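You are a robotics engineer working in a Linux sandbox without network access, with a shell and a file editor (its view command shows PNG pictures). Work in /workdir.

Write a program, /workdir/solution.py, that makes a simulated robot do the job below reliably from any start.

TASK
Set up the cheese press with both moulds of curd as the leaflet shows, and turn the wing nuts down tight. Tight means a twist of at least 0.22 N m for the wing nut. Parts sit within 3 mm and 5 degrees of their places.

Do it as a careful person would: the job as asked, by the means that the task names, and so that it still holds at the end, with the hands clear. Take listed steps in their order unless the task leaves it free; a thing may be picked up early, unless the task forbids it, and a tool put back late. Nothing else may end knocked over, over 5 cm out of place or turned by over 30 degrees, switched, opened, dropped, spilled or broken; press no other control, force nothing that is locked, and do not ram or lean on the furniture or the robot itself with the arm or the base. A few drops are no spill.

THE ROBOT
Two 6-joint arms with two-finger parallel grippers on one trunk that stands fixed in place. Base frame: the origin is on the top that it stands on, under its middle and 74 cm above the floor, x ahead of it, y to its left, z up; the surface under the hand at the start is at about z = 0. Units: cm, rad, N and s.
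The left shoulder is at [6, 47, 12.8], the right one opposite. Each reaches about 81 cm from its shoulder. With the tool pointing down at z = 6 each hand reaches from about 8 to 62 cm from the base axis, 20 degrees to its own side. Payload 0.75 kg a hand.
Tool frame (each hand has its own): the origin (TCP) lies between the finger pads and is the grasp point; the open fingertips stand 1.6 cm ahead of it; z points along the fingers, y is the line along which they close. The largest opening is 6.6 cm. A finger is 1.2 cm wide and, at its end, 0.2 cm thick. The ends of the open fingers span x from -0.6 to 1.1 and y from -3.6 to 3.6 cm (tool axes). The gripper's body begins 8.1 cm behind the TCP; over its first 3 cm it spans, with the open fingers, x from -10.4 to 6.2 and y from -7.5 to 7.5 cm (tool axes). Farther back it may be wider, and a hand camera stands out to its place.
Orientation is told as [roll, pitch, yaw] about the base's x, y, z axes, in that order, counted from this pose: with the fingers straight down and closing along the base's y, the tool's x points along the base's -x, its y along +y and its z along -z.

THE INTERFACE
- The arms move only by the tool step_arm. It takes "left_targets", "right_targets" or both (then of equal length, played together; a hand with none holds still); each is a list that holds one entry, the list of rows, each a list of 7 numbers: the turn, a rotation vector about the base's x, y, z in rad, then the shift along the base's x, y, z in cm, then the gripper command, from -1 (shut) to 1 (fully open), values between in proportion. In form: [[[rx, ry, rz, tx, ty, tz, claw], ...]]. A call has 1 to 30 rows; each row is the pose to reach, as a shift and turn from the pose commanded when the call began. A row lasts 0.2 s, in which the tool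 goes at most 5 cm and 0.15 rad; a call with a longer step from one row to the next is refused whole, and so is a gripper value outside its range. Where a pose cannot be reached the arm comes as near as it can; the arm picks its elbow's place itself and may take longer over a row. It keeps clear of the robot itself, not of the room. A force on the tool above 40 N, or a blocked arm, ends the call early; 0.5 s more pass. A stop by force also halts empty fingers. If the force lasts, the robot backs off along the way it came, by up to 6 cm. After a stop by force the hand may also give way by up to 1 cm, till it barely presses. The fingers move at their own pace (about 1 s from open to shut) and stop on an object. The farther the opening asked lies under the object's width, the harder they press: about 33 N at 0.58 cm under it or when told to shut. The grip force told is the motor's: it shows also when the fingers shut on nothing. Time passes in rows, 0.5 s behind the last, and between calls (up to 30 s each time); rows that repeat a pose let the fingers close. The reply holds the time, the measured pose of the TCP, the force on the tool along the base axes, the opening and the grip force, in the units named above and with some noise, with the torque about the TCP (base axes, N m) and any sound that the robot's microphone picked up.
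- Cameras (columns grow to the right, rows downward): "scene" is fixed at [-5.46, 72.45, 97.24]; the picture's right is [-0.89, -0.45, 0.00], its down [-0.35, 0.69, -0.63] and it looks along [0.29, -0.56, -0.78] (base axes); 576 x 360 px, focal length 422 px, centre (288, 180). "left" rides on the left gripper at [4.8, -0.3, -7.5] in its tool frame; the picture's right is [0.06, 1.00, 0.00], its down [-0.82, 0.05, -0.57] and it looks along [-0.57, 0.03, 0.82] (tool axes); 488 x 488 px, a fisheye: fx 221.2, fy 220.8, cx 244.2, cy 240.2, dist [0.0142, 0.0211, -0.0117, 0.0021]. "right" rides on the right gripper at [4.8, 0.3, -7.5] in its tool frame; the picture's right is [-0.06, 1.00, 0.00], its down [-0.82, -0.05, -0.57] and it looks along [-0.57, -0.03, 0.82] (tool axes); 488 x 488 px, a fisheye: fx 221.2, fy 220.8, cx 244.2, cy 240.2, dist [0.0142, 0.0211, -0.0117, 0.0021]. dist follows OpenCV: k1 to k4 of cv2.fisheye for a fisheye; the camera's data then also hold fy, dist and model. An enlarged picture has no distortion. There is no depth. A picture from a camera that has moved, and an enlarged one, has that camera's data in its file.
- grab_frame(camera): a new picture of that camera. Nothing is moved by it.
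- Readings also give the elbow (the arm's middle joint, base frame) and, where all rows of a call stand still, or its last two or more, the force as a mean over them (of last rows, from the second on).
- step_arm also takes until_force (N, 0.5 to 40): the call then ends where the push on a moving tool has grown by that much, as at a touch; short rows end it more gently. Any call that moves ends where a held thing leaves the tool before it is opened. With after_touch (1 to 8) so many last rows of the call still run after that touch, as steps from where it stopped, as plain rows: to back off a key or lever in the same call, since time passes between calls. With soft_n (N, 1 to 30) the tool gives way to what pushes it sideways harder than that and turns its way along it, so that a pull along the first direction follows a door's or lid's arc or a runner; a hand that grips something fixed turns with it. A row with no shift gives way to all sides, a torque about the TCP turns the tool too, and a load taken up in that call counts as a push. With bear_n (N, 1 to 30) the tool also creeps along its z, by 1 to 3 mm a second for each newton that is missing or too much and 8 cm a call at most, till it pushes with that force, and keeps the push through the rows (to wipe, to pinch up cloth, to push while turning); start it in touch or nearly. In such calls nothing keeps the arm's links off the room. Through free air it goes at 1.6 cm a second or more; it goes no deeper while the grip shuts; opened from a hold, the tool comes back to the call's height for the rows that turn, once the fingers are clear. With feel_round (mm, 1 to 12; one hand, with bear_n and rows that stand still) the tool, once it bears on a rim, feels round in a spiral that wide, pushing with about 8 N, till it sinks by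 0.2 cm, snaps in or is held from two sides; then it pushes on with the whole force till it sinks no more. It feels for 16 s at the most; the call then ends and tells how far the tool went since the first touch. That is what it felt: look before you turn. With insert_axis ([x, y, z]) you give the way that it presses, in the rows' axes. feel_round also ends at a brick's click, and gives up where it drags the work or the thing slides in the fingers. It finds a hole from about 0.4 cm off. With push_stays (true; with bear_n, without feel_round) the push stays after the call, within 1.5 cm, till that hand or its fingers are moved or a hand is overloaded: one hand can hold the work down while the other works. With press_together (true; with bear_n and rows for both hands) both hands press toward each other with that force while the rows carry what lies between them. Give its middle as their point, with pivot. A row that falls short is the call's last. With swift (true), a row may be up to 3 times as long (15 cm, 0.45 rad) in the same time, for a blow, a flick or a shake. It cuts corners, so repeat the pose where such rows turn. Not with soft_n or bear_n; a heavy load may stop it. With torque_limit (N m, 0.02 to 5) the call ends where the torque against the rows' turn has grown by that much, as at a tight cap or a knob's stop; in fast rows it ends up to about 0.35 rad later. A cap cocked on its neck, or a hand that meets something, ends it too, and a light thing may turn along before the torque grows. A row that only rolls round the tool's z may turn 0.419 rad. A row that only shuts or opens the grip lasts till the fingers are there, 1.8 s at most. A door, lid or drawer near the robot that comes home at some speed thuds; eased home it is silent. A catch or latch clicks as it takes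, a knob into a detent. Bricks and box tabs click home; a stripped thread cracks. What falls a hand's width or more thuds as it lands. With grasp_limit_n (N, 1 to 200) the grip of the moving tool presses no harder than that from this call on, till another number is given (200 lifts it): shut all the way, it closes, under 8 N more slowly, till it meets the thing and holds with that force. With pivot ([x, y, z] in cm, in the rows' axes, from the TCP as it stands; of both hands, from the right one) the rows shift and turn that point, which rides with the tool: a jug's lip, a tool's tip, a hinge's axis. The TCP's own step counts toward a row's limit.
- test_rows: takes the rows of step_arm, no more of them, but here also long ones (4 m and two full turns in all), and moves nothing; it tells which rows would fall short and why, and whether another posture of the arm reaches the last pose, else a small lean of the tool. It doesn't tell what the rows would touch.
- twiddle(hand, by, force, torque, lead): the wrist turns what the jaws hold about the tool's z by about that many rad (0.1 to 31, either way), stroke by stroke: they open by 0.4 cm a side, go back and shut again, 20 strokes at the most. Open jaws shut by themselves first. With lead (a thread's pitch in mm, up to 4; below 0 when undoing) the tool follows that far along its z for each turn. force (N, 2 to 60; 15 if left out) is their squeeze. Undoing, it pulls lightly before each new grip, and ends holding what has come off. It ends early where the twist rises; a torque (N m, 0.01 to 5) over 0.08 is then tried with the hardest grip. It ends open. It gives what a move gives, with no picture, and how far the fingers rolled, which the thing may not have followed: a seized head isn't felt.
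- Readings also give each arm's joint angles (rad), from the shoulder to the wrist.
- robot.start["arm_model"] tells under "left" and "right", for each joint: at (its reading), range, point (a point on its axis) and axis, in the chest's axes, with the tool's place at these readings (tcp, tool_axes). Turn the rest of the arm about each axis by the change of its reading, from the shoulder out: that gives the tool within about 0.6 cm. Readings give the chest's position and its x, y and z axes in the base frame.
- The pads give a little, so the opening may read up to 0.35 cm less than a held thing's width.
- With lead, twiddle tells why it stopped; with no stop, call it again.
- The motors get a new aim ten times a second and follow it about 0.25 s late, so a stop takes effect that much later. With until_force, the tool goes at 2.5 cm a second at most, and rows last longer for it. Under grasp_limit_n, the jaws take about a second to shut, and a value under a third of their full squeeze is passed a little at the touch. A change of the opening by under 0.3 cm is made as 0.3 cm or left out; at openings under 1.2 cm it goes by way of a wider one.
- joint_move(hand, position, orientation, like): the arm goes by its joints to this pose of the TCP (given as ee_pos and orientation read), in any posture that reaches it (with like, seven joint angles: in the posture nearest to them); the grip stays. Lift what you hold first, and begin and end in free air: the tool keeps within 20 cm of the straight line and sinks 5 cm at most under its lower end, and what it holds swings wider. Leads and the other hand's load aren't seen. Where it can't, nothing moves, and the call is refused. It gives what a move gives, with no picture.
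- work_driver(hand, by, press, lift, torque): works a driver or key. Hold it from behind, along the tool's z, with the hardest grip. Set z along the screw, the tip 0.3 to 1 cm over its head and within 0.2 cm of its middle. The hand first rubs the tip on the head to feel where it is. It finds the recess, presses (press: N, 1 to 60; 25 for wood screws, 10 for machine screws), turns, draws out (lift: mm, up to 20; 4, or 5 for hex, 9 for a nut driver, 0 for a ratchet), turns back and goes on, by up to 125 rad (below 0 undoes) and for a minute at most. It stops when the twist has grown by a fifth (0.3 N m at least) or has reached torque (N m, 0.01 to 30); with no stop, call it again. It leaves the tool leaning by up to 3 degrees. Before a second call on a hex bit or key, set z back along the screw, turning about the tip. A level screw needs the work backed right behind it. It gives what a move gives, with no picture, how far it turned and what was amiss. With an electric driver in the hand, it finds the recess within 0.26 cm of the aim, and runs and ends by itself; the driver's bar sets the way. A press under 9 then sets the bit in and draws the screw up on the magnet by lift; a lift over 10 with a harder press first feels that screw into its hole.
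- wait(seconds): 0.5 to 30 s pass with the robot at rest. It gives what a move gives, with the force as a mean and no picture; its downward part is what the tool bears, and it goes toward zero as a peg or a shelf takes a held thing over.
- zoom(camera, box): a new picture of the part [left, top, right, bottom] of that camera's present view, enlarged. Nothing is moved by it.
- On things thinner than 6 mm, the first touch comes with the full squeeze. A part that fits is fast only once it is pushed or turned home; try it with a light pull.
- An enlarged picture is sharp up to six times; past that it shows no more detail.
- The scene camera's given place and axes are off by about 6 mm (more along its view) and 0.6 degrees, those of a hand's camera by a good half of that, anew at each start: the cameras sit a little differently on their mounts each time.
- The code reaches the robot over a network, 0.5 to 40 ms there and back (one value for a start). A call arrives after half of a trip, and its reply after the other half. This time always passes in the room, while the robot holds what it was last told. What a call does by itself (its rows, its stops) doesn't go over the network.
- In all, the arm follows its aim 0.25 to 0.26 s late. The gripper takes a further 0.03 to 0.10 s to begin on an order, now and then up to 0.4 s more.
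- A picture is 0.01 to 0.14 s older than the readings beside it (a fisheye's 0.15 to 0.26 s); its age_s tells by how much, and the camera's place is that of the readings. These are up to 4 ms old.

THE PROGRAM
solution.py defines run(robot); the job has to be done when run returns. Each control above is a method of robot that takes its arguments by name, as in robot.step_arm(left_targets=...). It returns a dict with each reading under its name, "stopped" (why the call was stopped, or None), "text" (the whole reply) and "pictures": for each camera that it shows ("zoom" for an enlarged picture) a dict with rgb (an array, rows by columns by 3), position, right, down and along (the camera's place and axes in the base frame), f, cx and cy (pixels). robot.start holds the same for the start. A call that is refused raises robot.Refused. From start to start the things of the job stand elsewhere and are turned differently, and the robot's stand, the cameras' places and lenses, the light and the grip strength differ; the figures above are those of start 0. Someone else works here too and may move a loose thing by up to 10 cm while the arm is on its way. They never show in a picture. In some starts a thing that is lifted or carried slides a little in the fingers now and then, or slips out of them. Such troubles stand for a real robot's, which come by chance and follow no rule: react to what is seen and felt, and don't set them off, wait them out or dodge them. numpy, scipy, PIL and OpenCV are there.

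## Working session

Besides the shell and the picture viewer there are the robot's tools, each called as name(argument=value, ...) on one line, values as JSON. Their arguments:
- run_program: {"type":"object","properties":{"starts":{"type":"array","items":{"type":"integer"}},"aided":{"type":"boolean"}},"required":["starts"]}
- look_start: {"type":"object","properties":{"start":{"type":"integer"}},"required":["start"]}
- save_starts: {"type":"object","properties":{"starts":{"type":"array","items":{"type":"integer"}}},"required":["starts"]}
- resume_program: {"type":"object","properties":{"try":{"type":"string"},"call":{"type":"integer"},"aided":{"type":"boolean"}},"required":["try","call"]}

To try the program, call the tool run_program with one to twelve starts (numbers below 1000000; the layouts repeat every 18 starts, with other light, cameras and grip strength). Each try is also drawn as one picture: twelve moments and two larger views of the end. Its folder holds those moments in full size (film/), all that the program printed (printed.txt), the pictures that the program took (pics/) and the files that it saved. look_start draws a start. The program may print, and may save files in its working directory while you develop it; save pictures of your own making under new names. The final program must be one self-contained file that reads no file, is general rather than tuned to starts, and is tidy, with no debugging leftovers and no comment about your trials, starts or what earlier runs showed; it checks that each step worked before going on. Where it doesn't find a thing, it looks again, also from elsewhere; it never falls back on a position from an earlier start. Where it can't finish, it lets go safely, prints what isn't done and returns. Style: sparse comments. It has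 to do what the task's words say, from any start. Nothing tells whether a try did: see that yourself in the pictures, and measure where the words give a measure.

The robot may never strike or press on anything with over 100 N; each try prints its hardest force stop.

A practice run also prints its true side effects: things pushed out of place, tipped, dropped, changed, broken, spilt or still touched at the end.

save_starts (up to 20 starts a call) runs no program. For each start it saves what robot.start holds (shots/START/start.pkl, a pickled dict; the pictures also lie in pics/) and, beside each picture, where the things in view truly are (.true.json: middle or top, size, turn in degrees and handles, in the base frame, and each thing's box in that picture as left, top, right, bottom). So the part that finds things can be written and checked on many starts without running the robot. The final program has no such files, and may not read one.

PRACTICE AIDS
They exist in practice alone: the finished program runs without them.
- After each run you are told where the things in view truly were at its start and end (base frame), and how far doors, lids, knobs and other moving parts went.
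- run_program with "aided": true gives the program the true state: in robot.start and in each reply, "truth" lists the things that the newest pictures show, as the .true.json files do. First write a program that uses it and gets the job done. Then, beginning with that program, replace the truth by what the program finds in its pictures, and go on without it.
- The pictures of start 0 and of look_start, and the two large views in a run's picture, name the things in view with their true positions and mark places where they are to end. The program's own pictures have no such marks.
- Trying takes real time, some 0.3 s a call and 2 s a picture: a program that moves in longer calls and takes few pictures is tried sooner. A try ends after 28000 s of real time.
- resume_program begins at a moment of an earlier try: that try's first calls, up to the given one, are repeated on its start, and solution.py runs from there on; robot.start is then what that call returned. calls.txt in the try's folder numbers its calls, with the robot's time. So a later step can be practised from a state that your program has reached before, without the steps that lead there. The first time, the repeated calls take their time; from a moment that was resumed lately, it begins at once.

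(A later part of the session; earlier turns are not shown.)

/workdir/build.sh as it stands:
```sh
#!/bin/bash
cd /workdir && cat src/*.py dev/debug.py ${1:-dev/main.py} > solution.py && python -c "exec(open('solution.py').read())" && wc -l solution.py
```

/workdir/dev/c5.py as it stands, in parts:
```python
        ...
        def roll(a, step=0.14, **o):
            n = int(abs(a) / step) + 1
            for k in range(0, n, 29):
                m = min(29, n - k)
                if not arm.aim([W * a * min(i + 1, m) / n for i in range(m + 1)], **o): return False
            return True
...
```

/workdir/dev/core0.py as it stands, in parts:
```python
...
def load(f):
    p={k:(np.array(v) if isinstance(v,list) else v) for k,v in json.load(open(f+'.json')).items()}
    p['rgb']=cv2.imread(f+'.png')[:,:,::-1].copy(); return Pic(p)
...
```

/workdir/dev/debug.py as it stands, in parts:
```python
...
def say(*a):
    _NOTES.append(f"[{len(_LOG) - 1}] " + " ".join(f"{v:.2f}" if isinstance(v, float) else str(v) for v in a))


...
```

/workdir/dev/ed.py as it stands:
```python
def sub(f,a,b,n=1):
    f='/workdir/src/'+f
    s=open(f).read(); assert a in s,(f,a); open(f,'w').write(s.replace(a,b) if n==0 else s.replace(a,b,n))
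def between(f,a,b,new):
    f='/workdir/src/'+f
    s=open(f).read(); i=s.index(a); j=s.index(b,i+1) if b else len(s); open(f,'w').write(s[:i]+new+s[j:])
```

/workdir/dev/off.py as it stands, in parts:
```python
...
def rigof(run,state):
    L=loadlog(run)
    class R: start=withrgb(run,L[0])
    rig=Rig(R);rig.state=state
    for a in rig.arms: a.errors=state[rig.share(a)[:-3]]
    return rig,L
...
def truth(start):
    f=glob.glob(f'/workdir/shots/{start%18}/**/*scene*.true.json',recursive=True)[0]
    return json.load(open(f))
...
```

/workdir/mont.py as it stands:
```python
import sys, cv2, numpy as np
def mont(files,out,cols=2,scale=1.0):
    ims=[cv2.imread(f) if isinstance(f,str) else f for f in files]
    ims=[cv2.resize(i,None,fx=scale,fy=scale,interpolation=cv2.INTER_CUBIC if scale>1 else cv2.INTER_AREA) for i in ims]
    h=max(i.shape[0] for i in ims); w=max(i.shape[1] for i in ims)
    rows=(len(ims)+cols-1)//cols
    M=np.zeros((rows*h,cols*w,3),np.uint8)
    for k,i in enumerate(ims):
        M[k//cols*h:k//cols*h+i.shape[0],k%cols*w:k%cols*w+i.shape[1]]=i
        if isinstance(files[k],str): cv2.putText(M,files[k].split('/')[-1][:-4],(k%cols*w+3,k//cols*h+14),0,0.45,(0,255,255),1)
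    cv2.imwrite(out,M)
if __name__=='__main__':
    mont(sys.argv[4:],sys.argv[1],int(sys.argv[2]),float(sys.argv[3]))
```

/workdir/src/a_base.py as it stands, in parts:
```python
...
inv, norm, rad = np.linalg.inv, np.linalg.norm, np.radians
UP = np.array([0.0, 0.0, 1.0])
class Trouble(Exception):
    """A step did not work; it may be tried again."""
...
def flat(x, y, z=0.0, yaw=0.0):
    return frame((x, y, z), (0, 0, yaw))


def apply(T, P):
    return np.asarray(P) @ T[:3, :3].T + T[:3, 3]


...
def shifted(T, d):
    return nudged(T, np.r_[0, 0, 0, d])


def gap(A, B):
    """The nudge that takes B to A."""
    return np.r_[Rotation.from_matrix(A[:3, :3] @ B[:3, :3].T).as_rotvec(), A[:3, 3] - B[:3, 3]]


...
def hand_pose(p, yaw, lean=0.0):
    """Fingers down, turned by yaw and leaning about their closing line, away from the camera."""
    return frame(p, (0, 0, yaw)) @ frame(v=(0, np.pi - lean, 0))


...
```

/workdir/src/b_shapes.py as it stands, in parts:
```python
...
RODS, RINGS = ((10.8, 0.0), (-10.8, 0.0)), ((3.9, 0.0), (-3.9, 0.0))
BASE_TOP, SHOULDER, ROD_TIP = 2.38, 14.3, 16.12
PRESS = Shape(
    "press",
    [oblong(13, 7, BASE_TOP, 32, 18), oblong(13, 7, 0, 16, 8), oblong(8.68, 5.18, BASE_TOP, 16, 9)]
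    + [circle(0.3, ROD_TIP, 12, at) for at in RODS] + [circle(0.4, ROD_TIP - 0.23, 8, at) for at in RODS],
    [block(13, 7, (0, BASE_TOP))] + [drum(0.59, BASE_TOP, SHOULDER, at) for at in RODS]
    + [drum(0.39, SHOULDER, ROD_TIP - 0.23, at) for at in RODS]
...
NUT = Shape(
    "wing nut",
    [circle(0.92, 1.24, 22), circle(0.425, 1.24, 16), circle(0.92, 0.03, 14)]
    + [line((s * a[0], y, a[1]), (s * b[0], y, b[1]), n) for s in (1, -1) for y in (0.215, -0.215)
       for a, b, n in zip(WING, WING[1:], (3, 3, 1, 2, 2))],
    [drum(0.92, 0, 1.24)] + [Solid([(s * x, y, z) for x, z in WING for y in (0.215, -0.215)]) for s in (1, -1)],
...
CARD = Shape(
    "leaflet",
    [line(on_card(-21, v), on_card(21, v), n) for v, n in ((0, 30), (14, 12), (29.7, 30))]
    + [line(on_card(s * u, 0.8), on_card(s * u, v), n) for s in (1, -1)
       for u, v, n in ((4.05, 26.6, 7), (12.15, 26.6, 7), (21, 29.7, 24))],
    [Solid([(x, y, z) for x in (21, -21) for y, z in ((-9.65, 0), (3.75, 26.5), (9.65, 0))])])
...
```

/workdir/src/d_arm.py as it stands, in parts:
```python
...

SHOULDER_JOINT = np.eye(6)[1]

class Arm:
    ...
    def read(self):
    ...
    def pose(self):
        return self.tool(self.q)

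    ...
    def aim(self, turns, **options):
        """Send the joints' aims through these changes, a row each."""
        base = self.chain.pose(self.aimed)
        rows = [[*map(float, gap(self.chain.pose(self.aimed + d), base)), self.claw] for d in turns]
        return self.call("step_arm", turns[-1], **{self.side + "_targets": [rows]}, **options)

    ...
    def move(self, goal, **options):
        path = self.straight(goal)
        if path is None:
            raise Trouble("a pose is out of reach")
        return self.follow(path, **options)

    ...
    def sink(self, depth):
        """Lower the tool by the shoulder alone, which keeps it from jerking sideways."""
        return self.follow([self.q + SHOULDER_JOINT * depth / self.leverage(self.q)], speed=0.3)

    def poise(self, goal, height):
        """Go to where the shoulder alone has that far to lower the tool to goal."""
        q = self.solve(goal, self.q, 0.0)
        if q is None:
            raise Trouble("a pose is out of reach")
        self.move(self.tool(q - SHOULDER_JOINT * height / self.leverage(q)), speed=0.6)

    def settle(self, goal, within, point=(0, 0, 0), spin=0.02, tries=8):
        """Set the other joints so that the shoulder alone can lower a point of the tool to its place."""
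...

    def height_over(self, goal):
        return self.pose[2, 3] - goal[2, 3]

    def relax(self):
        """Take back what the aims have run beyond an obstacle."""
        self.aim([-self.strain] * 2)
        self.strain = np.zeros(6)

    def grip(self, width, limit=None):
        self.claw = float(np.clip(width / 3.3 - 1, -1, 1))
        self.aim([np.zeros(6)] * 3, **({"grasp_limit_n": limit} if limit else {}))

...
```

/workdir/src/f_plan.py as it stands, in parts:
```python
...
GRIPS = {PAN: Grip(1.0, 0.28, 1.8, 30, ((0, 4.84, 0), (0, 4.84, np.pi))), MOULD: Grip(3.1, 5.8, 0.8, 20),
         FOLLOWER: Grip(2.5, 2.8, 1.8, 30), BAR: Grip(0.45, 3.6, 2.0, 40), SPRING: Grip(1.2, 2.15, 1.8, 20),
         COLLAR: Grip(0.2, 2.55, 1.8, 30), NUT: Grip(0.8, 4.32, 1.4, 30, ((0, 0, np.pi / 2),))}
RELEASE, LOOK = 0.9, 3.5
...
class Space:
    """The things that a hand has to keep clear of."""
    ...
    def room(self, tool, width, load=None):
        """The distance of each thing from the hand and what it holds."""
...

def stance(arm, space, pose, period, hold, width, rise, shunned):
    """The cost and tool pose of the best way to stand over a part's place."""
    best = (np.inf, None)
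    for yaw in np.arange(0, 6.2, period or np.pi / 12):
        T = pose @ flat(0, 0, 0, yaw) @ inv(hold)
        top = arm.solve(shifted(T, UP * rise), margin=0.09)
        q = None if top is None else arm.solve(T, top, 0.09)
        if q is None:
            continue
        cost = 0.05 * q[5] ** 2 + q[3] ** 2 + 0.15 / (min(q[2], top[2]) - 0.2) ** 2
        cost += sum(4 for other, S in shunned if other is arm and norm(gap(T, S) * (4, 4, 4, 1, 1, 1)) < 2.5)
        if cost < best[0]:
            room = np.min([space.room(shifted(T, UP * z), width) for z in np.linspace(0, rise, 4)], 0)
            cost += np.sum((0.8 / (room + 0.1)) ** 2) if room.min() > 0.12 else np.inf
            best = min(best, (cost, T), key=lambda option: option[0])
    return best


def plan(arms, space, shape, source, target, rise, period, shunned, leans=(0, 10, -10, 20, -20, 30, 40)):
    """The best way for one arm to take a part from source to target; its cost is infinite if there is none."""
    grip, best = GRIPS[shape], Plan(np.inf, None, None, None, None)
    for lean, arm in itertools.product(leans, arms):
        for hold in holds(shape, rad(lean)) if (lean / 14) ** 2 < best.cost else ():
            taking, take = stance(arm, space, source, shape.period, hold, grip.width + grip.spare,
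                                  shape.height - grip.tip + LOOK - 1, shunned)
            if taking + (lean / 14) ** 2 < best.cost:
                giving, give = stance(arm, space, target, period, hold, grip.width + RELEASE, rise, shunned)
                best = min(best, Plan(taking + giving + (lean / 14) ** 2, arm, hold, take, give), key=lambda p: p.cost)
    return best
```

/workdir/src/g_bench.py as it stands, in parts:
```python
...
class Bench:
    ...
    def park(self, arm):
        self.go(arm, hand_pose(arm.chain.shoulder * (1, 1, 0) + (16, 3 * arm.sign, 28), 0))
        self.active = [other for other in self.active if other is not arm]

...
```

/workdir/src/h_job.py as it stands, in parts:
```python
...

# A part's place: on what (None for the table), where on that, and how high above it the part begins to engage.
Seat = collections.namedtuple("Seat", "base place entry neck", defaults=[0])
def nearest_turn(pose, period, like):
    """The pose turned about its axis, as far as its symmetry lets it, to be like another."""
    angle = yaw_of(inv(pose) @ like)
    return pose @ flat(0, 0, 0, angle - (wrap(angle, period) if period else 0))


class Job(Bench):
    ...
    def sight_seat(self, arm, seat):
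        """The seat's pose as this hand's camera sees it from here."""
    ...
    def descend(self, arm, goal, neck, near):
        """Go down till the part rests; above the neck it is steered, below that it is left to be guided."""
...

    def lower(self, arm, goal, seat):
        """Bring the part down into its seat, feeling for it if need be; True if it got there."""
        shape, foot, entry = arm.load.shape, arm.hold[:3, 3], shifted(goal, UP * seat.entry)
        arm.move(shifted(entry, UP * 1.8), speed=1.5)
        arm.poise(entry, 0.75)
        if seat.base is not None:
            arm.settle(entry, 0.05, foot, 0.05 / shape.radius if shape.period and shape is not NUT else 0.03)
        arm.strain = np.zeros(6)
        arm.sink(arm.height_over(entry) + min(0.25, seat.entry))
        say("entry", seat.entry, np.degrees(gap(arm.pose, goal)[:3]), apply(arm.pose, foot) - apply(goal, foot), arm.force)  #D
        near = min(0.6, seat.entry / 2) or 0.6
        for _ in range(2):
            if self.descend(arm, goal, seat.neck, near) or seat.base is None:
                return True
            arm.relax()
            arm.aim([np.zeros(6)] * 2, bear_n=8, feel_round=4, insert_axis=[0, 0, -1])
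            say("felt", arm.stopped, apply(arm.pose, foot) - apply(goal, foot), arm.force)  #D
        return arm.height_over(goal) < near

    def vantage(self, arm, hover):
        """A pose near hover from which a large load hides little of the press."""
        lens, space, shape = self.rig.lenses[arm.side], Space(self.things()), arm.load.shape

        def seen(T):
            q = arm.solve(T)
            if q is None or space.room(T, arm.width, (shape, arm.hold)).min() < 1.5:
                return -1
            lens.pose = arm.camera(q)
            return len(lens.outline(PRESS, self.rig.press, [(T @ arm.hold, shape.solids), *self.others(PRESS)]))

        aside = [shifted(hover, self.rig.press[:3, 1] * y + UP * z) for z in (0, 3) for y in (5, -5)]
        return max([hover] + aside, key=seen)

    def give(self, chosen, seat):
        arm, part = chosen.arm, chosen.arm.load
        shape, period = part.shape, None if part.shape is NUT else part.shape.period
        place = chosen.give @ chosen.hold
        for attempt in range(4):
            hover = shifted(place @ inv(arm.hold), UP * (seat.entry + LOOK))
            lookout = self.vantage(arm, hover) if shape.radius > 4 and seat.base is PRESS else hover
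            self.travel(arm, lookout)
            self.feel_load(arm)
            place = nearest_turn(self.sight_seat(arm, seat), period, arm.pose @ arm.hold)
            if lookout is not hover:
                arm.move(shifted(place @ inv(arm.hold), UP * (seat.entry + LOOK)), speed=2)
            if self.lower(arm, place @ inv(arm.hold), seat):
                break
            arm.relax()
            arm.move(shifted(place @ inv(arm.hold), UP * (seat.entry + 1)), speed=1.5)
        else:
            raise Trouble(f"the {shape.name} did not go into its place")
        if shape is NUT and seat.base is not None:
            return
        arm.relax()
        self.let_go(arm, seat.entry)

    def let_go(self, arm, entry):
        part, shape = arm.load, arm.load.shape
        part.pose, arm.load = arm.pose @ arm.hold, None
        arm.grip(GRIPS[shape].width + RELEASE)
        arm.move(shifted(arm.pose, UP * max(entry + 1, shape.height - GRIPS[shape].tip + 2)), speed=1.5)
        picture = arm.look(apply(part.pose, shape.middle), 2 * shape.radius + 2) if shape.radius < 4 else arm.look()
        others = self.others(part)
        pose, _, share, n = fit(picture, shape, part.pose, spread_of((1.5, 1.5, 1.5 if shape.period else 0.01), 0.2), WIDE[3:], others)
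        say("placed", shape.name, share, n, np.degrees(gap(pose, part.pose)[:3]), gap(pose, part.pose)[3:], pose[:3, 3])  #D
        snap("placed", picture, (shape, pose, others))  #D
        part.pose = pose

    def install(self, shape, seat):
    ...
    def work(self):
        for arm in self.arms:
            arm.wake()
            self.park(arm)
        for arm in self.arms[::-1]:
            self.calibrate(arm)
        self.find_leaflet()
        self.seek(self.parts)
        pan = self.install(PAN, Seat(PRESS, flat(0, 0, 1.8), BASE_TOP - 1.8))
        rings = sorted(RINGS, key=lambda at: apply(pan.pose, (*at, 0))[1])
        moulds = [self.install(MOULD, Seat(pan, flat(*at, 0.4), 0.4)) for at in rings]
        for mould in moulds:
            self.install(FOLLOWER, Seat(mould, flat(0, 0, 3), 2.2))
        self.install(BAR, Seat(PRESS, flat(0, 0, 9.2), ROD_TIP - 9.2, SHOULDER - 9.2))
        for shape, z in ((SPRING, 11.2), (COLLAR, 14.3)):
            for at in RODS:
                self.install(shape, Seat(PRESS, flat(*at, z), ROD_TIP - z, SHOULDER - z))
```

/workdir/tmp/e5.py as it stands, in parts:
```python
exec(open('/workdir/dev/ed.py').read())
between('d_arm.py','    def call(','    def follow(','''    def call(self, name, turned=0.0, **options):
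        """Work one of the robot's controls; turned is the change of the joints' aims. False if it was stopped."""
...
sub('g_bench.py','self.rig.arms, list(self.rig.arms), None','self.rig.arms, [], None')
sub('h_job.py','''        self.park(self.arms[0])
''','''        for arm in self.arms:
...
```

View /workdir/start0/pics/000_scene.png

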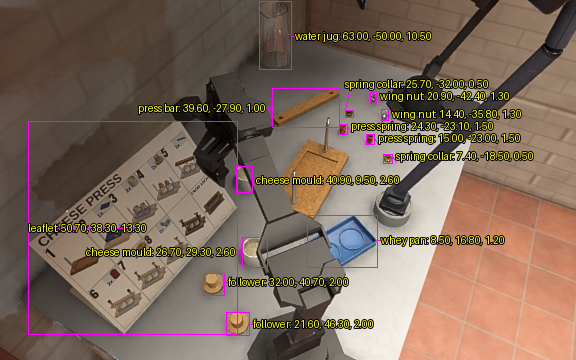

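```bash
cd /workdir && python - <<'E'
exec(open('dev/off.py').read())
for s in range(18):
    t=truth(s)
    items=t if isinstance(t,list) else t.get('things',t)
    if s==0: print(items[0])
    known={'whey pan','cheese mould','follower','press bar','press spring','spring collar','wing nut'}
    print(s,[(i['name'],i.get('centre',i.get('middle')),i.get('size')) for i in items if i['name'] not in known])
E
ls runs; ls runs/017*; cat runs/017*/notes.txt | cut -c1-260 | tail -90
```

```text
{'name': 'whey pan', 'centre': [8.5, 16.8, 1.2], 'size': [17.0, 10.0, 2.4], 'yaw': -119.0, 'tilt': 0, 'foot_top_z': [0.0, 2.4], 'handles': [[4.3, 19.1, 1.8]], 'box': [307, 215, 377, 267]}
0 [('leaflet', [50.7, 38.3, 13.3], [42.0, 19.3, 26.5]), ('water jug', [63.0, -50.0, 10.5], [17.5, 11.9, 21.0])]
1 [('leaflet', [55.8, 48.0, 13.3], [42.0, 19.3, 26.5])]
2 [('leaflet', [62.4, 16.9, 13.3], [42.0, 19.3, 26.5]), ('water jug', [68.0, -50.0, 10.5], [17.5, 11.9, 21.0])]
3 [('leaflet', [54.8, 31.1, 13.3], [42.0, 19.3, 26.5]), ('water jug', [63.0, -50.0, 10.5], [17.5, 11.9, 21.0])]
4 [('leaflet', [48.4, 31.5, 13.3], [42.0, 19.3, 26.5]), ('water jug', [63.0, -55.0, 10.5], [17.5, 11.9, 21.0])]
5 [('leaflet', [58.8, 30.2, 13.3], [42.0, 19.3, 26.5]), ('water jug', [68.0, -50.0, 10.5], [17.5, 11.9, 21.0])]
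6 [('leaflet', [63.4, 26.5, 13.3], [42.0, 19.3, 26.5]), ('water jug', [68.0, -50.0, 10.5], [17.5, 11.9, 21.0])]
7 [('leaflet', [49.0, 13.3, 13.3], [42.0, 19.3, 26.5]), ('water jug', [63.0, -55.0, 10.5], [17.5, 11.9, 21.0])]
8 [('leaflet', [47.9, 35.5, 13.3], [42.0, 19.3, 26.5]), ('water jug', [58.0, -50.0, 10.5], [17.5, 11.9, 21.0])]
9 [('leaflet', [52.0, 23.9, 13.3], [42.0, 19.3, 26.5]), ('water jug', [63.0, -50.0, 10.5], [17.5, 11.9, 21.0])]
10 [('leaflet', [50.0, 36.9, 13.3], [42.0, 19.3, 26.5]), ('water jug', [58.0, -50.0, 10.5], [17.5, 11.9, 21.0])]
11 [('leaflet', [54.7, 50.9, 13.3], [42.0, 19.3, 26.5])]
12 [('leaflet', [56.7, 19.7, 13.3], [42.0, 19.3, 26.5]), ('water jug', [68.0, -50.0, 10.5], [17.5, 11.9, 21.0])]
13 [('leaflet', [47.3, 22.6, 13.3], [42.0, 19.3, 26.5]), ('water jug', [58.0, -55.0, 10.5], [17.5, 11.9, 21.0])]
14 [('leaflet', [47.7, 39.3, 13.3], [42.0, 19.3, 26.5]), ('water jug', [63.0, -45.0, 10.5], [17.5, 11.9, 21.0])]
15 [('leaflet', [56.1, 28.1, 13.3], [42.0, 19.3, 26.5])]
16 [('leaflet', [57.8, 26.5, 13.3], [42.0, 19.3, 26.5]), ('water jug', [63.0, -55.0, 10.5], [17.5, 11.9, 21.0])]
17 [('leaflet', [52.0, 41.6, 13.3], [42.0, 19.3, 26.5]), ('water jug', [63.0, -45.0, 10.5], [17.5, 11.9, 21.0])]
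002_start0
003_start7
004_start25
004_start43
004_start7
005_start4
005_start61
005_start7
006_start7
007_start108
007_start109
007_start110
007_start111
007_start112
007_start113
007_start114
007_start115
007_start116
008_start117
008_start118
008_start119
008_start120
008_start121
008_start122
008_start123
008_start124
008_start125
009_start0
010_start0
011_start6
012_start0
013_start0
014_start0
015_start0
016_start0
017_start0
calls.txt
film
film.png
log.pkl
notes.txt
pics
printed.txt
s0008_confirm.jpg
s0016_hold.jpg
s0019_hold.jpg
s0020_seat.jpg
s0021_close.jpg
s0122_tw.jpg
solution.py
states.pkl
[1] plan wing nut right 1.01 lean 0.00  [ 21.78 -42.18   2.53] [ 25.61 -10.55  17.76]
[8] confirm wing nut [ 21.78 -42.1    0.04] 91.91 0.61 0.78
[12]   settle 0.34 [-0.01  0.02  0.   -0.23 -0.04 -0.39] [ 0.    0.    0.    0.    0.   -3.22]
[13] take [-0.03 -0.01 -0.04]
[16] hold wing nut 4.29 0.73 80 [ 0.17 -0.04  0.1 ] [-0.05 -0.01 -0.08]
[19] hold wing nut 4.29 0.81 80 [-0.28 -0.78 -0.32] [ 0.02  0.   -0.06]
[20] seat press 0.83 121 [-0.02  0.06  0.01]
[21]  close 0.97 58 [ 0.   -0.01  0.  ]
[21] hold [[-0.01 -1.    0.01  0.01]
 [-1.    0.01 -0.   -0.01]
 [ 0.   -0.01 -1.    2.35]
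 [ 0.    0.    0.    1.  ]] q [ 1.06  0.18  1.37  0.04  1.63 -0.26]
[23]   settle 1.20 [-0.01  0.   -0.    0.05  0.02 -0.31] [0. 0. 0. 0. 0. 0.]
[24] sink [ 0.01 -0.12  0.95] [-1.6 -2.4  5.3] [0.  3.5 0.  0.  0.  0. ] [([25.0, -10.8, 17.2], -15.0, 0)]
[25] sink [ 0.01 -0.13  0.94] [-2.2 -2.3  9.3] [ 0.   12.    0.    1.04  0.    0.  ] [([25.0, -10.8, 17.2], -15.0, 0)]
[26] first q6 2.791 lag 0.011 [0.02 0.02 0.88] tilt 0.2 4.29 [ 0.1 -0.8 11.9] [0.01 0.13 0.08]  [([25.0, -10.8, 17.2], 171.0, 0)] []
[27] relax q6 2.791 lag 0.003 [0.02 0.02 0.88] tilt 0.2 4.29 [0.8 0.5 2.7] [0.16 0.12 0.05]  [([25.0, -10.8, 17.2], 171.0, 0)] []
[28] pull q6 2.791 lag 0.003 [0.02 0.02 0.88] tilt 0.1 4.29 [2.5 4.6 0.6] [-0.06  0.3   0.01]  [([25.0, -10.8, 17.2], 171.0, 0)] []
[29] pull q6 2.791 lag 0.003 [0.02 0.02 0.88] tilt 0.1 4.29 [ 3.9  7.3 -7.8] [0.09 0.17 0.  ]  [([25.0, -10.8, 17.2], 171.0, 0)] []
[30] neutral q6 2.795 lag 0.002 [0.02 0.02 0.88] tilt 0.1 4.29 [ 0.2 -1.5  4.4] [-0.01  0.12  0.05]  [([25.0, -10.8, 17.2], 171.0, 0)] []
[32] back q6 -0.337 lag -0.007 [ 0.04 -0.    0.56] tilt 0.2 6.58 [0.3 0.  0.5] [-0.03  0.02 -0.02]  [([25.0, -10.8, 17.2], 171.0, 0)] []
[34] turn q6 2.788 lag 0.009 [0.02 0.01 0.44] tilt 0.5 4.32 [ 1.6 -0.8  0.6] [0.01 0.18 0.05]  [([25.0, -10.8, 17.1], -9.0, 0)] []
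[36] back q6 -0.338 lag -0.007 [0.09 0.03 0.41] tilt 0.3 6.61 [-0.1  0.   0.5] [-0.09 -0.04 -0.01]  [([25.0, -10.8, 17.1], -9.0, 0)] []
[38] turn q6 2.793 lag 0.005 [-0.03 -0.18  0.34] tilt 1.0 4.32 [-0.2 -2.5  2.4] [0.02 0.31 0.07]  [([25.0, -10.8, 17.1], 171.0, 0)] []
[40] back q6 -0.335 lag -0.009 [-0.02 -0.1   0.38] tilt 0.7 6.61 [-0.4 -2.3 -0.9] [-0.01  0.01  0.  ]  [([25.0, -10.8, 17.1], 171.0, 0)] []
[42] turn q6 2.789 lag 0.009 [ 0.01 -0.07  0.34] tilt 0.8 4.32 [ 0.1 -3.  -0.4] [0.06 0.2  0.06]  [([25.0, -10.8, 17.0], -8.0, 0)] []
[44] back q6 -0.335 lag -0.009 [ 0.02 -0.07  0.37] tilt 0.7 6.61 [-0.5 -1.  -1.1] [ 0.   -0.01 -0.01]  [([25.0, -10.8, 17.0], -8.0, 0)] []
[46] turn q6 2.793 lag 0.004 [-0.   -0.15  0.29] tilt 1.0 4.32 [ 0.9 -1.6  1.5] [0.03 0.23 0.11]  [([25.0, -10.8, 16.9], 172.0, 0)] []
[48] back q6 -0.333 lag -0.011 [ 0.04 -0.06  0.34] tilt 0.6 6.61 [-1.4 -1.7 -1.1] [ 0.04 -0.02 -0.03]  [([25.0, -10.8, 16.9], 172.0, 0)] []
[50] turn q6 2.793 lag 0.005 [ 0.01 -0.    0.3 ] tilt 0.6 4.32 [ 0.7 -0.9 -0.6] [0.12 0.16 0.09]  [([25.0, -10.8, 16.9], -7.0, 0)] []
[52] back q6 -0.338 lag -0.007 [0.02 0.05 0.31] tilt 0.4 6.61 [ 0.7 -0.3 -0.2] [ 0.09 -0.01 -0.07]  [([25.0, -10.8, 16.9], -7.0, 0)] []
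[54] turn q6 2.787 lag 0.011 [-0.02 -0.09  0.3 ] tilt 0.9 4.32 [-0.5 -1.2  0.9] [0.02 0.27 0.07]  [([25.0, -10.8, 16.8], 174.0, 0)] []
[56] back q6 -0.339 lag -0.005 [ 0.02 -0.1   0.31] tilt 0.8 6.61 [-1.3 -0.5 -0.4] [-0.07  0.   -0.05]  [([25.0, -10.8, 16.8], 173.0, 0)] []
[58] turn q6 2.788 lag 0.009 [ 0.01 -0.04  0.29] tilt 0.8 4.32 [ 0.6 -2.  -0.2] [0.01 0.22 0.1 ]  [([25.0, -10.8, 16.8], -6.0, 0)] []
[60] back q6 -0.339 lag -0.005 [ 0.02 -0.03  0.29] tilt 0.7 6.61 [-0.3 -0.1  0.6] [ 0.03 -0.01 -0.03]  [([25.0, -10.8, 16.8], -6.0, 0)] []
[62] turn q6 2.792 lag 0.005 [-0.   -0.09  0.29] tilt 1.0 4.32 [ 0.8 -0.4  2.9] [-0.05  0.27  0.06]  [([25.0, -10.8, 16.7], 174.0, 0)] []
[64] back q6 -0.335 lag -0.009 [ 0.13 -0.02  0.29] tilt 0.5 6.61 [-0.1  0.7 -1.2] [ 0.    0.03 -0.04]  [([25.0, -10.8, 16.7], 174.0, 0)] []
[66] turn q6 2.791 lag 0.007 [-0.   -0.11  0.28] tilt 1.0 4.32 [ 0.9 -0.6  2.1] [0.   0.26 0.11]  [([25.0, -10.8, 16.6], -6.0, 0)] []
[68] back q6 -0.333 lag -0.011 [ 0.03 -0.08  0.29] tilt 0.7 6.61 [-0.9 -0.5 -0.5] [ 0.04  0.03 -0.07]  [([25.0, -10.8, 16.6], -6.0, 0)] []
[70] turn q6 2.791 lag 0.006 [-0.   -0.09  0.26] tilt 0.9 4.29 [0.5 0.1 3. ] [-0.03  0.25  0.07]  [([25.0, -10.8, 16.6], 175.0, 0)] []
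[72] back q6 -0.340 lag -0.005 [ 0.11 -0.01  0.26] tilt 0.5 6.61 [ 0.4  0.6 -1.2] [ 0.01  0.03 -0.04]  [([25.0, -10.8, 16.6], 175.0, 0)] []
[74] turn q6 2.787 lag 0.011 [ 0.02 -0.02  0.24] tilt 0.9 4.29 [ 1.1  0.1 -0.4] [0.15 0.17 0.12]  [([25.0, -10.8, 16.5], -4.0, 0)] []
[76] back q6 -0.337 lag -0.007 [ 0.07 -0.03  0.28] tilt 0.7 6.61 [-0.1  0.2 -0.9] [ 0.02 -0.03 -0.07]  [([25.0, -10.8, 16.5], -4.0, 0)] []
[78] stop q6 -0.248 lag 0.000 [0.06 0.04 0.25] tilt 0.5 4.29 [-1.3  0.   0.7] [-0.07 -0.29 -0.16] stopped in row 3 (right hand): the torque grew by the amount asked; the commanded pose is now the measured one [([25.0, -10.8, 16.5], -6.0, 0)] []
[81] regrip q6 -0.255 lag 0.007 [0.03 0.   0.25] tilt 0.6 4.26 [-1.1 -0.9 -0.2] [-0.05 -0.24 -0.07]  [([25.0, -10.8, 16.5], -6.0, 0)] []
[82] creep q6 -0.244 lag 0.026 [0.03 0.   0.25] tilt 0.6 4.26 [-0.2 -1.7  0.4] [-0.13 -0.27  0.22]  [([25.0, -10.8, 16.5], -6.0, 0)] []
[83] creep q6 -0.212 lag 0.024 [0.03 0.   0.25] tilt 0.6 4.26 [-0.1 -2.9  0. ] [0.16 0.25 0.24]  [([25.0, -10.8, 16.5], -8.0, 0)] []
[84] creep q6 -0.183 lag 0.025 [ 0.03 -0.    0.26] tilt 0.7 4.26 [-1.3 -2.5 -0.9] [0.14 0.09 0.26]  [([25.0, -10.8, 16.5], -10.0, 0)] []
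[85] creep q6 -0.150 lag 0.022 [0.05 0.01 0.25] tilt 0.6 4.26 [ 0.1 -1.4  1.1] [0.01 0.24 0.33]  [([25.0, -10.8, 16.5], -11.0, 0)] []
[86] creep q6 -0.121 lag 0.023 [ 0.04 -0.01  0.25] tilt 0.7 4.26 [-0.5 -2.9  0.5] [0.11 0.11 0.37]  [([25.0, -10.8, 16.5], -12.0, 0)] []
[87] creep q6 -0.096 lag 0.028 [0.07 0.03 0.25] tilt 0.6 4.26 [ 1.1 -0.7  0.9] [-0.05 -0.01  0.33]  [([25.0, -10.8, 16.5], -12.0, 0)] []
[88] creep q6 -0.063 lag 0.025 [0.06 0.02 0.25] tilt 0.6 4.23 [-0.3 -1.8  0. ] [0.11 0.1  0.28]  [([25.0, -10.8, 16.5], -12.0, 0)] []
[89] creep q6 -0.030 lag 0.022 [ 0.02 -0.02  0.25] tilt 0.8 4.18 [-1.2 -1.8 -0.4] [ 0.01 -0.04  0.2 ]  [([25.0, -10.8, 16.5], -12.0, 0)] []
[90] creep q6 0.005 lag 0.017 [0.05 0.03 0.24] tilt 0.7 4.15 [ 0.1 -0.8  0.4] [-0.03  0.2   0.17]  [([25.0, -10.8, 16.5], -12.0, 0)] []
[91] creep q6 0.033 lag 0.019 [0.04 0.   0.25] tilt 0.8 4.12 [ 0.2 -2.1 -1.1] [0.04 0.03 0.14]  [([25.0, -10.8, 16.5], -12.0, 0)] []
[92] creep q6 0.073 lag 0.009 [-0.01 -0.03  0.24] tilt 0.8 4.00 [-0.9 -1.4  4.4] [-0.06  0.1  -0.1 ]  [([25.0, -10.8, 16.5], -12.0, 0)] []
[93] creep q6 0.101 lag 0.000 [0.13 0.04 0.24] tilt 0.7 1.77 [0.  0.6 0.9] [-0.12 -0.07  0.05] stopped in row 3 (right hand): the held thing left the tool; the commanded pose is now the measured one [([25.0, -10.8, 16.5], 19.0, 0)] []
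[94] creep q6 0.122 lag 0.009 [0.12 0.05 0.24] tilt 0.7 1.71 [-0.6 -1.3  0.7] [0.09 0.07 0.07]  [([25.0, -10.8, 16.5], 18.0, 0)] []
[95] creep q6 0.157 lag 0.004 [0.13 0.04 0.23] tilt 0.7 1.71 [0.1 0.2 0.1] [0.08 0.09 0.09]  [([25.0, -10.8, 16.5], 16.0, 0)] []
[96] creep q6 0.190 lag 0.001 [0.14 0.04 0.24] tilt 0.7 1.71 [ 0.9 -0.2  0.1] [0.09 0.12 0.06]  [([25.0, -10.8, 16.5], 14.0, 0)] []
[97] creep q6 0.218 lag 0.003 [0.13 0.04 0.23] tilt 0.7 1.71 [ 0.3 -0.2 -0.9] [0.13 0.13 0.08]  [([25.0, -10.8, 16.5], 12.0, 0)] []
[98] creep q6 0.248 lag 0.003 [0.14 0.04 0.23] tilt 0.7 1.71 [ 1.4 -0.6  0.3] [0.1  0.1  0.06]  [([25.0, -10.8, 16.5], 10.0, 0)] []
[99] creep q6 0.279 lag 0.002 [0.14 0.03 0.23] tilt 0.7 1.71 [ 0.7 -1.5 -0.7] [0.07 0.08 0.05]  [([25.0, -10.8, 16.5], 9.0, 0)] []
[100] creep q6 0.305 lag 0.006 [0.14 0.03 0.23] tilt 0.7 1.71 [1.  0.6 0. ] [0.1  0.07 0.06]  [([25.0, -10.8, 16.5], 7.0, 0)] []
[101] creep q6 0.337 lag 0.004 [0.14 0.03 0.24] tilt 0.7 1.71 [ 0.4 -1.1 -0.1] [0.11 0.04 0.08]  [([25.0, -10.8, 16.5], 5.0, 0)] []
[102] creep q6 0.366 lag 0.005 [0.15 0.02 0.23] tilt 0.7 1.71 [ 1.  -0.3 -0.1] [0.11 0.08 0.08]  [([25.0, -10.8, 16.5], 4.0, 0)] []
[103] creep q6 0.394 lag 0.008 [0.15 0.02 0.23] tilt 0.7 1.71 [-0.8 -1.8  0.2] [0.16 0.07 0.08]  [([25.0, -10.8, 16.5], 2.0, 0)] []
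[104] creep q6 0.425 lag 0.006 [0.15 0.02 0.22] tilt 0.8 1.71 [-0.3  0.   0.7] [0.06 0.16 0.08]  [([25.0, -10.8, 16.5], 0.0, 0)] []
[105] creep q6 0.455 lag 0.006 [0.15 0.01 0.22] tilt 0.8 1.71 [0.5 0.3 1.5] [0.01 0.11 0.06]  [([25.0, -10.8, 16.5], -1.0, 0)] []
[106] creep q6 0.487 lag 0.004 [0.16 0.01 0.23] tilt 0.8 1.71 [ 1.3 -0.1  4.3] [0.05 0.18 0.12]  [([25.0, -10.8, 16.5], -3.0, 0)] []
[107] creep q6 0.518 lag 0.003 [0.16 0.01 0.23] tilt 0.8 1.71 [ 0.1  0.1 -0.4] [0.16 0.04 0.14]  [([25.0, -10.8, 16.5], -5.0, 0)] []
[108] creep q6 0.543 lag 0.009 [ 0.16 -0.    0.22] tilt 0.8 1.71 [ 0.5 -0.5 -0.1] [0.13 0.03 0.18]  [([25.0, -10.8, 16.5], -6.0, 0)] []
[109] creep q6 0.572 lag 0.009 [ 0.16 -0.01  0.24] tilt 1.0 1.71 [-0.1 -0.6 -0.5] [0.16 0.02 0.23]  [([25.0, -10.8, 16.5], -8.0, 0)] []
[110] creep q6 0.602 lag 0.009 [ 0.16 -0.01  0.23] tilt 1.1 1.71 [-0.8 -1.2  1.2] [0.15 0.02 0.26]  [([25.0, -10.8, 16.5], -9.0, 0)] []
[111] creep q6 0.635 lag 0.006 [ 0.16 -0.02  0.23] tilt 1.2 1.71 [ 0.2 -1.3  1.3] [-0.1   0.08  0.28]  [([25.0, -10.8, 16.5], -10.0, 0)] []
[112] creep q6 0.663 lag 0.008 [ 0.15 -0.03  0.23] tilt 1.2 1.71 [ 0.2 -1.2 -0.2] [0.05 0.03 0.32]  [([25.0, -10.8, 16.5], -10.0, 0)] []
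[113] creep q6 0.691 lag 0.010 [ 0.13 -0.03  0.23] tilt 1.3 1.74 [-0.2 -2.2  0.2] [0.15 0.03 0.33]  [([25.0, -10.8, 16.5], -11.0, 0)] []
[114] creep q6 0.721 lag 0.010 [ 0.12 -0.04  0.23] tilt 1.3 1.74 [-0.6 -1.8  0. ] [0.2  0.03 0.36]  [([25.0, -10.8, 16.5], -12.0, 0)] []
[115] creep q6 0.754 lag 0.007 [ 0.13 -0.04  0.24] tilt 1.4 1.74 [-0.3 -2.6  1.1] [0.07 0.1  0.29]  [([25.0, -10.8, 16.5], -12.0, 0)] []
[116] creep q6 0.788 lag 0.003 [ 0.11 -0.05  0.24] tilt 1.5 1.74 [-1.2 -2.6 -0.5] [0.15 0.01 0.29]  [([25.0, -10.8, 16.5], -12.0, 0)] []
[117] creep q6 0.817 lag 0.004 [ 0.09 -0.05  0.24] tilt 1.5 1.77 [-0.7 -1.8 -0.3] [0.16 0.03 0.28]  [([25.0, -10.8, 16.5], -12.0, 0)] []
[118] creep q6 0.846 lag 0.005 [ 0.06 -0.09  0.24] tilt 1.6 1.77 [-0.7 -1.3  0.8] [0.16 0.   0.27]  [([25.0, -10.8, 16.5], -12.0, 0)] []
[119] creep q6 0.881 lag 0.000 [ 0.08 -0.09  0.24] tilt 1.7 1.77 [-1.9 -3.2 -0.8] [0.17 0.08 0.25]  [([25.0, -10.8, 16.5], -12.0, 0)] []
[120] creep q6 0.903 lag 0.008 [ 0.07 -0.09  0.24] tilt 1.8 1.77 [-1.  -2.8 -0.4] [ 0.19 -0.04  0.29]  [([25.0, -10.8, 16.5], -12.0, 0)] []
[121] creep q6 0.944 lag -0.003 [ 0.1  -0.09  0.24] tilt 1.9 1.77 [ 0.1 -2.4  2.3] [0.04 0.1  0.24]  [([25.0, -10.8, 16.5], -12.0, 0)] []
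```

```bash
cd /workdir && ls tmp | head -80; ls runs/002*/ runs/003*/ | head -40
```

```text
004_start25.pkl
004_start43.pkl
004_start7.pkl
a.png
b.png
bar.png
caldata.pkl
collar.png
det0.pkl
det1.pkl
e1.py
e2.py
e3.py
e4.py
e5.py
follower.png
k.py
m.py
mould.png
nut.png
o0
pan.png
press.png
r
rod.png
spring.png
xl.py
runs/002_start0/:
calls.txt
film
film.png
pics
printed.txt
solution.py

runs/003_start7/:
calls.txt
film
film.png
log.pkl
pics
printed.txt
solution.py
```

```bash
cd /workdir && cat dev/t11.py dev/t12.py | head -50; python - <<'E'
exec(open('dev/off.py').read())
for s in range(108,126):
    run=('007' if s<117 else '008')+f'_start{s}'
    state,views=pickle.load(open(f'/workdir/runs/{run}/views.pkl','rb'))
    rig,L=rigof(run,state)
    t=truth(s); card=[i for i in t if i['name']=='leaflet'][0]
    C=flat(*card['centre'][:2],0,rad(card['yaw']))
    sp=Space([(C,CARD)])
    out=[]
    for at in RODS:
        p=apply(rig.press,(*at,17.7))
        out.append((p[:2].round(0), round(min(sp.room(hand_pose(p,y),6.6).min() for y in np.arange(0,6.3,0.2)),1), [round(norm(p[:2]-a.chain.shoulder[:2])) for a in rig.arms]))
    print(s%18,out)
print(rig.arms[0].chain.range)
E
```

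```text
import pickle,numpy as np
np.set_printoptions(precision=2,suppress=True,linewidth=200)
R=pickle.load(open('tmp/det0.pkl','rb'))+pickle.load(open('tmp/det1.pkl','rb'))
for name in sorted({r[2] for r in R}):
    A=np.array([r[4:11] for r in R if r[2]==name]); ids=[(r[0],r[3]) for r in R if r[2]==name]
    good=A[:,0]<1.6
    print(name,len(A),good.sum(),len({i for i,g in zip(ids,good) if g}))
    print('  good 5/25/50',*np.percentile(A[good][:,2:6],[5,25,50],axis=0))
    if (~good).any(): print('  bad 50/90/max',*np.percentile(A[~good][:,2:6],[50,90,100],axis=0))
    q=A[:,2]*A[:,3].clip(0)*(A[:,4]>0.6)*(A[:,5]>0.5)
    best={}
    for i,g,s in zip(ids,good,q):
        if g: best[i]=max(best.get(i,0),s)
    print('  lowest best',np.sort(list(best.values()))[:5],'highest bad',np.sort(q[~good])[::-1][:5])
exec(open('/workdir/dev/off.py').read())
job=replay('009_start0',52)
print([ (e[0],e[1][:4]) for e in job.rig.robot.L[48:66]])
pan=job.parts[0]
p=pic(job,52); ch=Chart(p,1.2,job.others(pan))
print(ch.grey,[x[1:] for x in ch.patches(tinted(ch.rgb,ch.grey,'blue'),1)[:3]])
it=[]
for g in seeds(ch,PAN):
    T,w=spot(p,PAN,g,5,job.others(pan)); print(g[:3,3],T[:3,3],w,coloured_like(p,PAN,T,ch.grey,job.others(pan)));it=[(PAN,T)]
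job=replay('009_start0')
ims=[draw(p,it)]+[draw(pic(job,n),[(NUT,x.pose) for x in job.parts[-2:]]) for n in (58,72)]+[draw(pic(job,61),[(BAR,job.parts[1].pose)])]
mont(ims,'tmp/a.png',4,0.9)Traceback (most recent call last):
  File "<stdin>", line 6, in <module>
TypeError: string indices must be integers, not 'str'
```

```bash
cd /workdir && python - <<'E'
exec(open('dev/off.py').read())
print({k:(v if k!='things' else '...') for k,v in truth(0).items()})
for s in range(108,126):
    run=('007' if s<117 else '008')+f'_start{s}'
    state,views=pickle.load(open(f'/workdir/runs/{run}/views.pkl','rb'))
    rig,L=rigof(run,state)
    t=truth(s)['things']; card=[i for i in t if i['name']=='leaflet'][0]
    C=flat(*card['centre'][:2],0,rad(card['yaw']))
    sp=Space([(C,CARD)])
    out=[]
    for at in RODS:
        p=apply(rig.press,(*at,17.7))
        out.append((p[:2].round(0), round(float(min(sp.room(hand_pose(p,y),6.6).min() for y in np.arange(0,6.3,0.2))),1), [round(norm(p[:2]-a.chain.shoulder[:2])) for a in rig.arms]))
    print(s%18,card['yaw'],out)
print(rig.arms[0].chain.range)
E
```

```text
{'time_s': 0.0, 'things': '...'}
0 -96.0 [(array([ 26., -11.]), 9.0, [61, 41]), (array([25., 11.]), 9.0, [41, 61])]
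1 -92.0 [(array([30., 21.]), 9.0, [35, 72]), (array([30., -1.]), 9.0, [53, 52])]
2 -93.0 [(array([ 31., -11.]), 9.0, [63, 44]), (array([31., 11.]), 9.0, [44, 63])]
3 -94.0 [(array([ 25., -11.]), 9.0, [61, 41]), (array([25., 11.]), 9.0, [41, 61])]
4 -96.0 [(array([ 25., -16.]), 9.0, [66, 36]), (array([25.,  5.]), 7.2, [46, 56])]
5 -106.0 [(array([ 30., -11.]), 9.0, [63, 43]), (array([30., 11.]), 9.0, [43, 62])]
6 -90.0 [(array([30., 11.]), 9.0, [43, 63]), (array([ 30., -11.]), 9.0, [62, 44])]
7 -94.0 [(array([ 25., -16.]), 9.0, [66, 36]), (array([25.,  6.]), 9.0, [46, 56])]
8 -88.0 [(array([20., 11.]), 9.0, [39, 59]), (array([ 20., -11.]), 9.0, [59, 39])]
9 -82.0 [(array([ 25., -11.]), 9.0, [61, 41]), (array([25., 11.]), 9.0, [41, 61])]
10 -97.0 [(array([22., 11.]), 9.0, [39, 60]), (array([ 22., -10.]), 9.0, [60, 40])]
11 -95.0 [(array([31., 21.]), 9.0, [36, 72]), (array([31., -1.]), 9.0, [54, 52])]
12 -91.0 [(array([30., 11.]), 9.0, [43, 63]), (array([ 30., -11.]), 9.0, [63, 44])]Traceback (most recent call last):
  File "<stdin>", line 5, in <module>
FileNotFoundError: [Errno 2] No such file or directory: '/workdir/runs/008_start121/views.pkl'
```

```bash
cd /workdir && cat > tmp/e6.py <<'E'
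exec(open('/workdir/dev/ed.py').read())
sub('d_arm.py','SHOULDER_JOINT = np.eye(6)[1]','SHOULDER_JOINT, ROLL_JOINT = np.eye(6)[[1, 5]]')
sub('d_arm.py','''    def height_over(self, goal):''','''    def roll(self, angle, **options):
        """Turn the last joint alone; a positive angle is clockwise from behind. False if stopped."""
        n = int(abs(angle) / 0.14) + 1
        for first in range(0, n, 29):
            turns = [ROLL_JOINT * angle * (k + 1) / n for k in range(min(29, n - first))]
            if not self.aim(turns + turns[-1:], **options):
                return False
        return True

    def height_over(self, goal):''')
sub('f_plan.py','def stance(arm, space, pose, period, hold, width, rise, shunned):','def stance(arm, space, pose, period, hold, width, rise, shunned, roll=0.0):')
sub('f_plan.py','cost = 0.05 * q[5] ** 2 +','cost = 0.05 * (q[5] - roll) ** 2 +')
sub('f_plan.py','''hold, grip.width + RELEASE, rise, shunned)''','''hold, grip.width + RELEASE, rise, shunned,
                                      -2.4 * (shape is NUT and target[2, 3] > 1))''')
between('h_job.py','    def lower(self, arm, goal, seat):','    def vantage','''    def line_up(self, arm, goal, seat):
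        """Hold the part just over the mouth of its seat."""
        shape, entry = arm.load.shape, shifted(goal, UP * seat.entry)
        arm.move(shifted(entry, UP * 1.8), speed=1.5)
        arm.poise(entry, 0.75)
        if seat.base is not None:
            arm.settle(entry, 0.045, arm.hold[:3, 3], 0.05 / shape.radius if shape.radius > 4 else 0.03)
        arm.strain = np.zeros(6)

    def lower(self, arm, goal, seat):
        """Bring the part down into its seat, feeling for it if need be; True if it got there."""
        foot = arm.hold[:3, 3]  #D
        self.line_up(arm, goal, seat)
        arm.sink(arm.height_over(goal) - max(0, seat.entry - 0.25))
        say("entry", seat.entry, np.degrees(gap(arm.pose, goal)[:3]), apply(arm.pose, foot) - apply(goal, foot), arm.force)  #D
        near = min(0.6, seat.entry / 2) or 0.6
        for _ in range(2):
            if self.descend(arm, goal, seat.neck, near) or seat.base is None:
                return True
            arm.relax()
            arm.aim([np.zeros(6)] * 2, bear_n=8, feel_round=4, insert_axis=[0, 0, -1])
            say("felt", arm.stopped, apply(arm.pose, foot) - apply(goal, foot), arm.force)  #D
        return arm.height_over(goal) < near

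    def start_thread(self, arm, goal, seat):
        """Set the nut on the rod and turn it; True if a pull then shows that the thread holds it."""
        foot = arm.hold[:3, 3]  #D
        self.line_up(arm, goal, seat)
        for _ in range(7):
            arm.sink(0.35)
            say("  sink", apply(arm.pose, foot) - apply(goal, foot), arm.force, arm.strain * 1e3, nuts(self))  #D
            if arm.strain[1] > 0.011 or arm.height_over(goal) < 0:
                break
        arm.roll(2.8 - arm.q[5], torque_limit=0.15)
        say("first", arm.q[5], apply(arm.pose, foot) - apply(goal, foot), arm.force, arm.torque, arm.stopped or "", nuts(self))  #D
        arm.relax()
        height = arm.height_over(goal)
        arm.sink(-0.5)
        arm.sink(-0.4)
        say("pull", arm.height_over(goal) - height, arm.force, arm.width, nuts(self))  #D
        if arm.stopped or arm.height_over(goal) > height + 0.3:
            return False
        arm.aim([-arm.strain - arm.slack] * 2)
        return True

    def tighten(self, arm):
        """Creep on with the hardest grip till it is about to slip; gives the greatest twist that was held."""
        arm.grip(0, 200)
        width, best = arm.width, 0.0
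        for _ in range(16):
            readings = []
            for step in (0.03, 0, 0):
                arm.aim([ROLL_JOINT * step] * 2)
                readings.append(arm.torque[2])
            twist = np.mean(readings)
            best = max(best, twist)
            say("  creep", "%.3f %.3f" % (arm.q[5], (arm.aimed - arm.q)[5]), arm.width, np.array(readings), nuts(self))  #D
            if twist > 0.35 or twist < best - 0.05 > 0.2 or arm.width < width - 0.05:
                break
        arm.aim([ROLL_JOINT * (arm.q - arm.aimed)] * 2)
        return best

    def run_down(self, arm):
        """Turn the nut on, half a turn at a time, till it is tight."""
        turned = 0.0
        for _ in range(24):
            arm.grip(6.6)
            if arm.q[5] > 0.4:
                arm.roll(-np.pi)
            idle, start = arm.torque[2], arm.q[5]
            arm.grip(0, 20)
            if arm.width < GRIPS[NUT].width - 0.2:
                raise Trouble("the fingers missed the nut's wings")
            free = arm.roll(2 - arm.q[5], torque_limit=0.12)
            turned += arm.q[5] - start
            say("stroke", turned / np.pi, arm.pose[:3, 3], arm.width, idle, arm.torque[2], arm.force, nuts(self))  #D
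            if not free and self.tighten(arm) > TIGHT + 0.07:
                return
        raise Trouble("the wing nut did not get tight")

''')
sub('h_job.py','''            if self.lower(arm, place @ inv(arm.hold), seat):
                break
''','''            if (self.start_thread if threaded else self.lower)(arm, place @ inv(arm.hold), seat):
                break
''')
sub('h_job.py','''        place = chosen.give @ chosen.hold
''','''        place, threaded = chosen.give @ chosen.hold, shape is NUT and seat.base is PRESS
''')
sub('h_job.py','''            place = nearest_turn(self.sight_seat(arm, seat), period, arm.pose @ arm.hold)
''','''            place = nearest_turn(self.sight_seat(arm, seat), period, place)
''')
sub('h_job.py','''        if shape is NUT and seat.base is not None:
            return
        arm.relax()
''','''        if threaded:
            self.run_down(arm)
        else:
            arm.relax()
''')
sub('h_job.py','''        arm.grip(GRIPS[shape].width + RELEASE)''','''        arm.grip(GRIPS[shape].width + RELEASE)''')
sub('h_job.py','''SHOULDER - z))
''','''SHOULDER - z))
        for at in RODS:
            self.install(NUT, Seat(PRESS, flat(*at, 15.3), ROD_TIP - 15.3))
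        for arm in list(self.active):
            self.park(arm)
''')
sub('h_job.py','''# A part's place:''','''TIGHT = 0.22
# A part's place:''')
E
python tmp/e6.py && cat >> dev/debug.py <<'E'


def nuts(job):
    return " ".join(f"{t['centre']} {t['yaw']:.0f} {t['tilt']:.0f}" for t in job.rig.reply.get("truth", []) if t["name"] == "wing nut" and t["centre"][2] > 5)
E
./build.sh
```

```text
1588 solution.py
```

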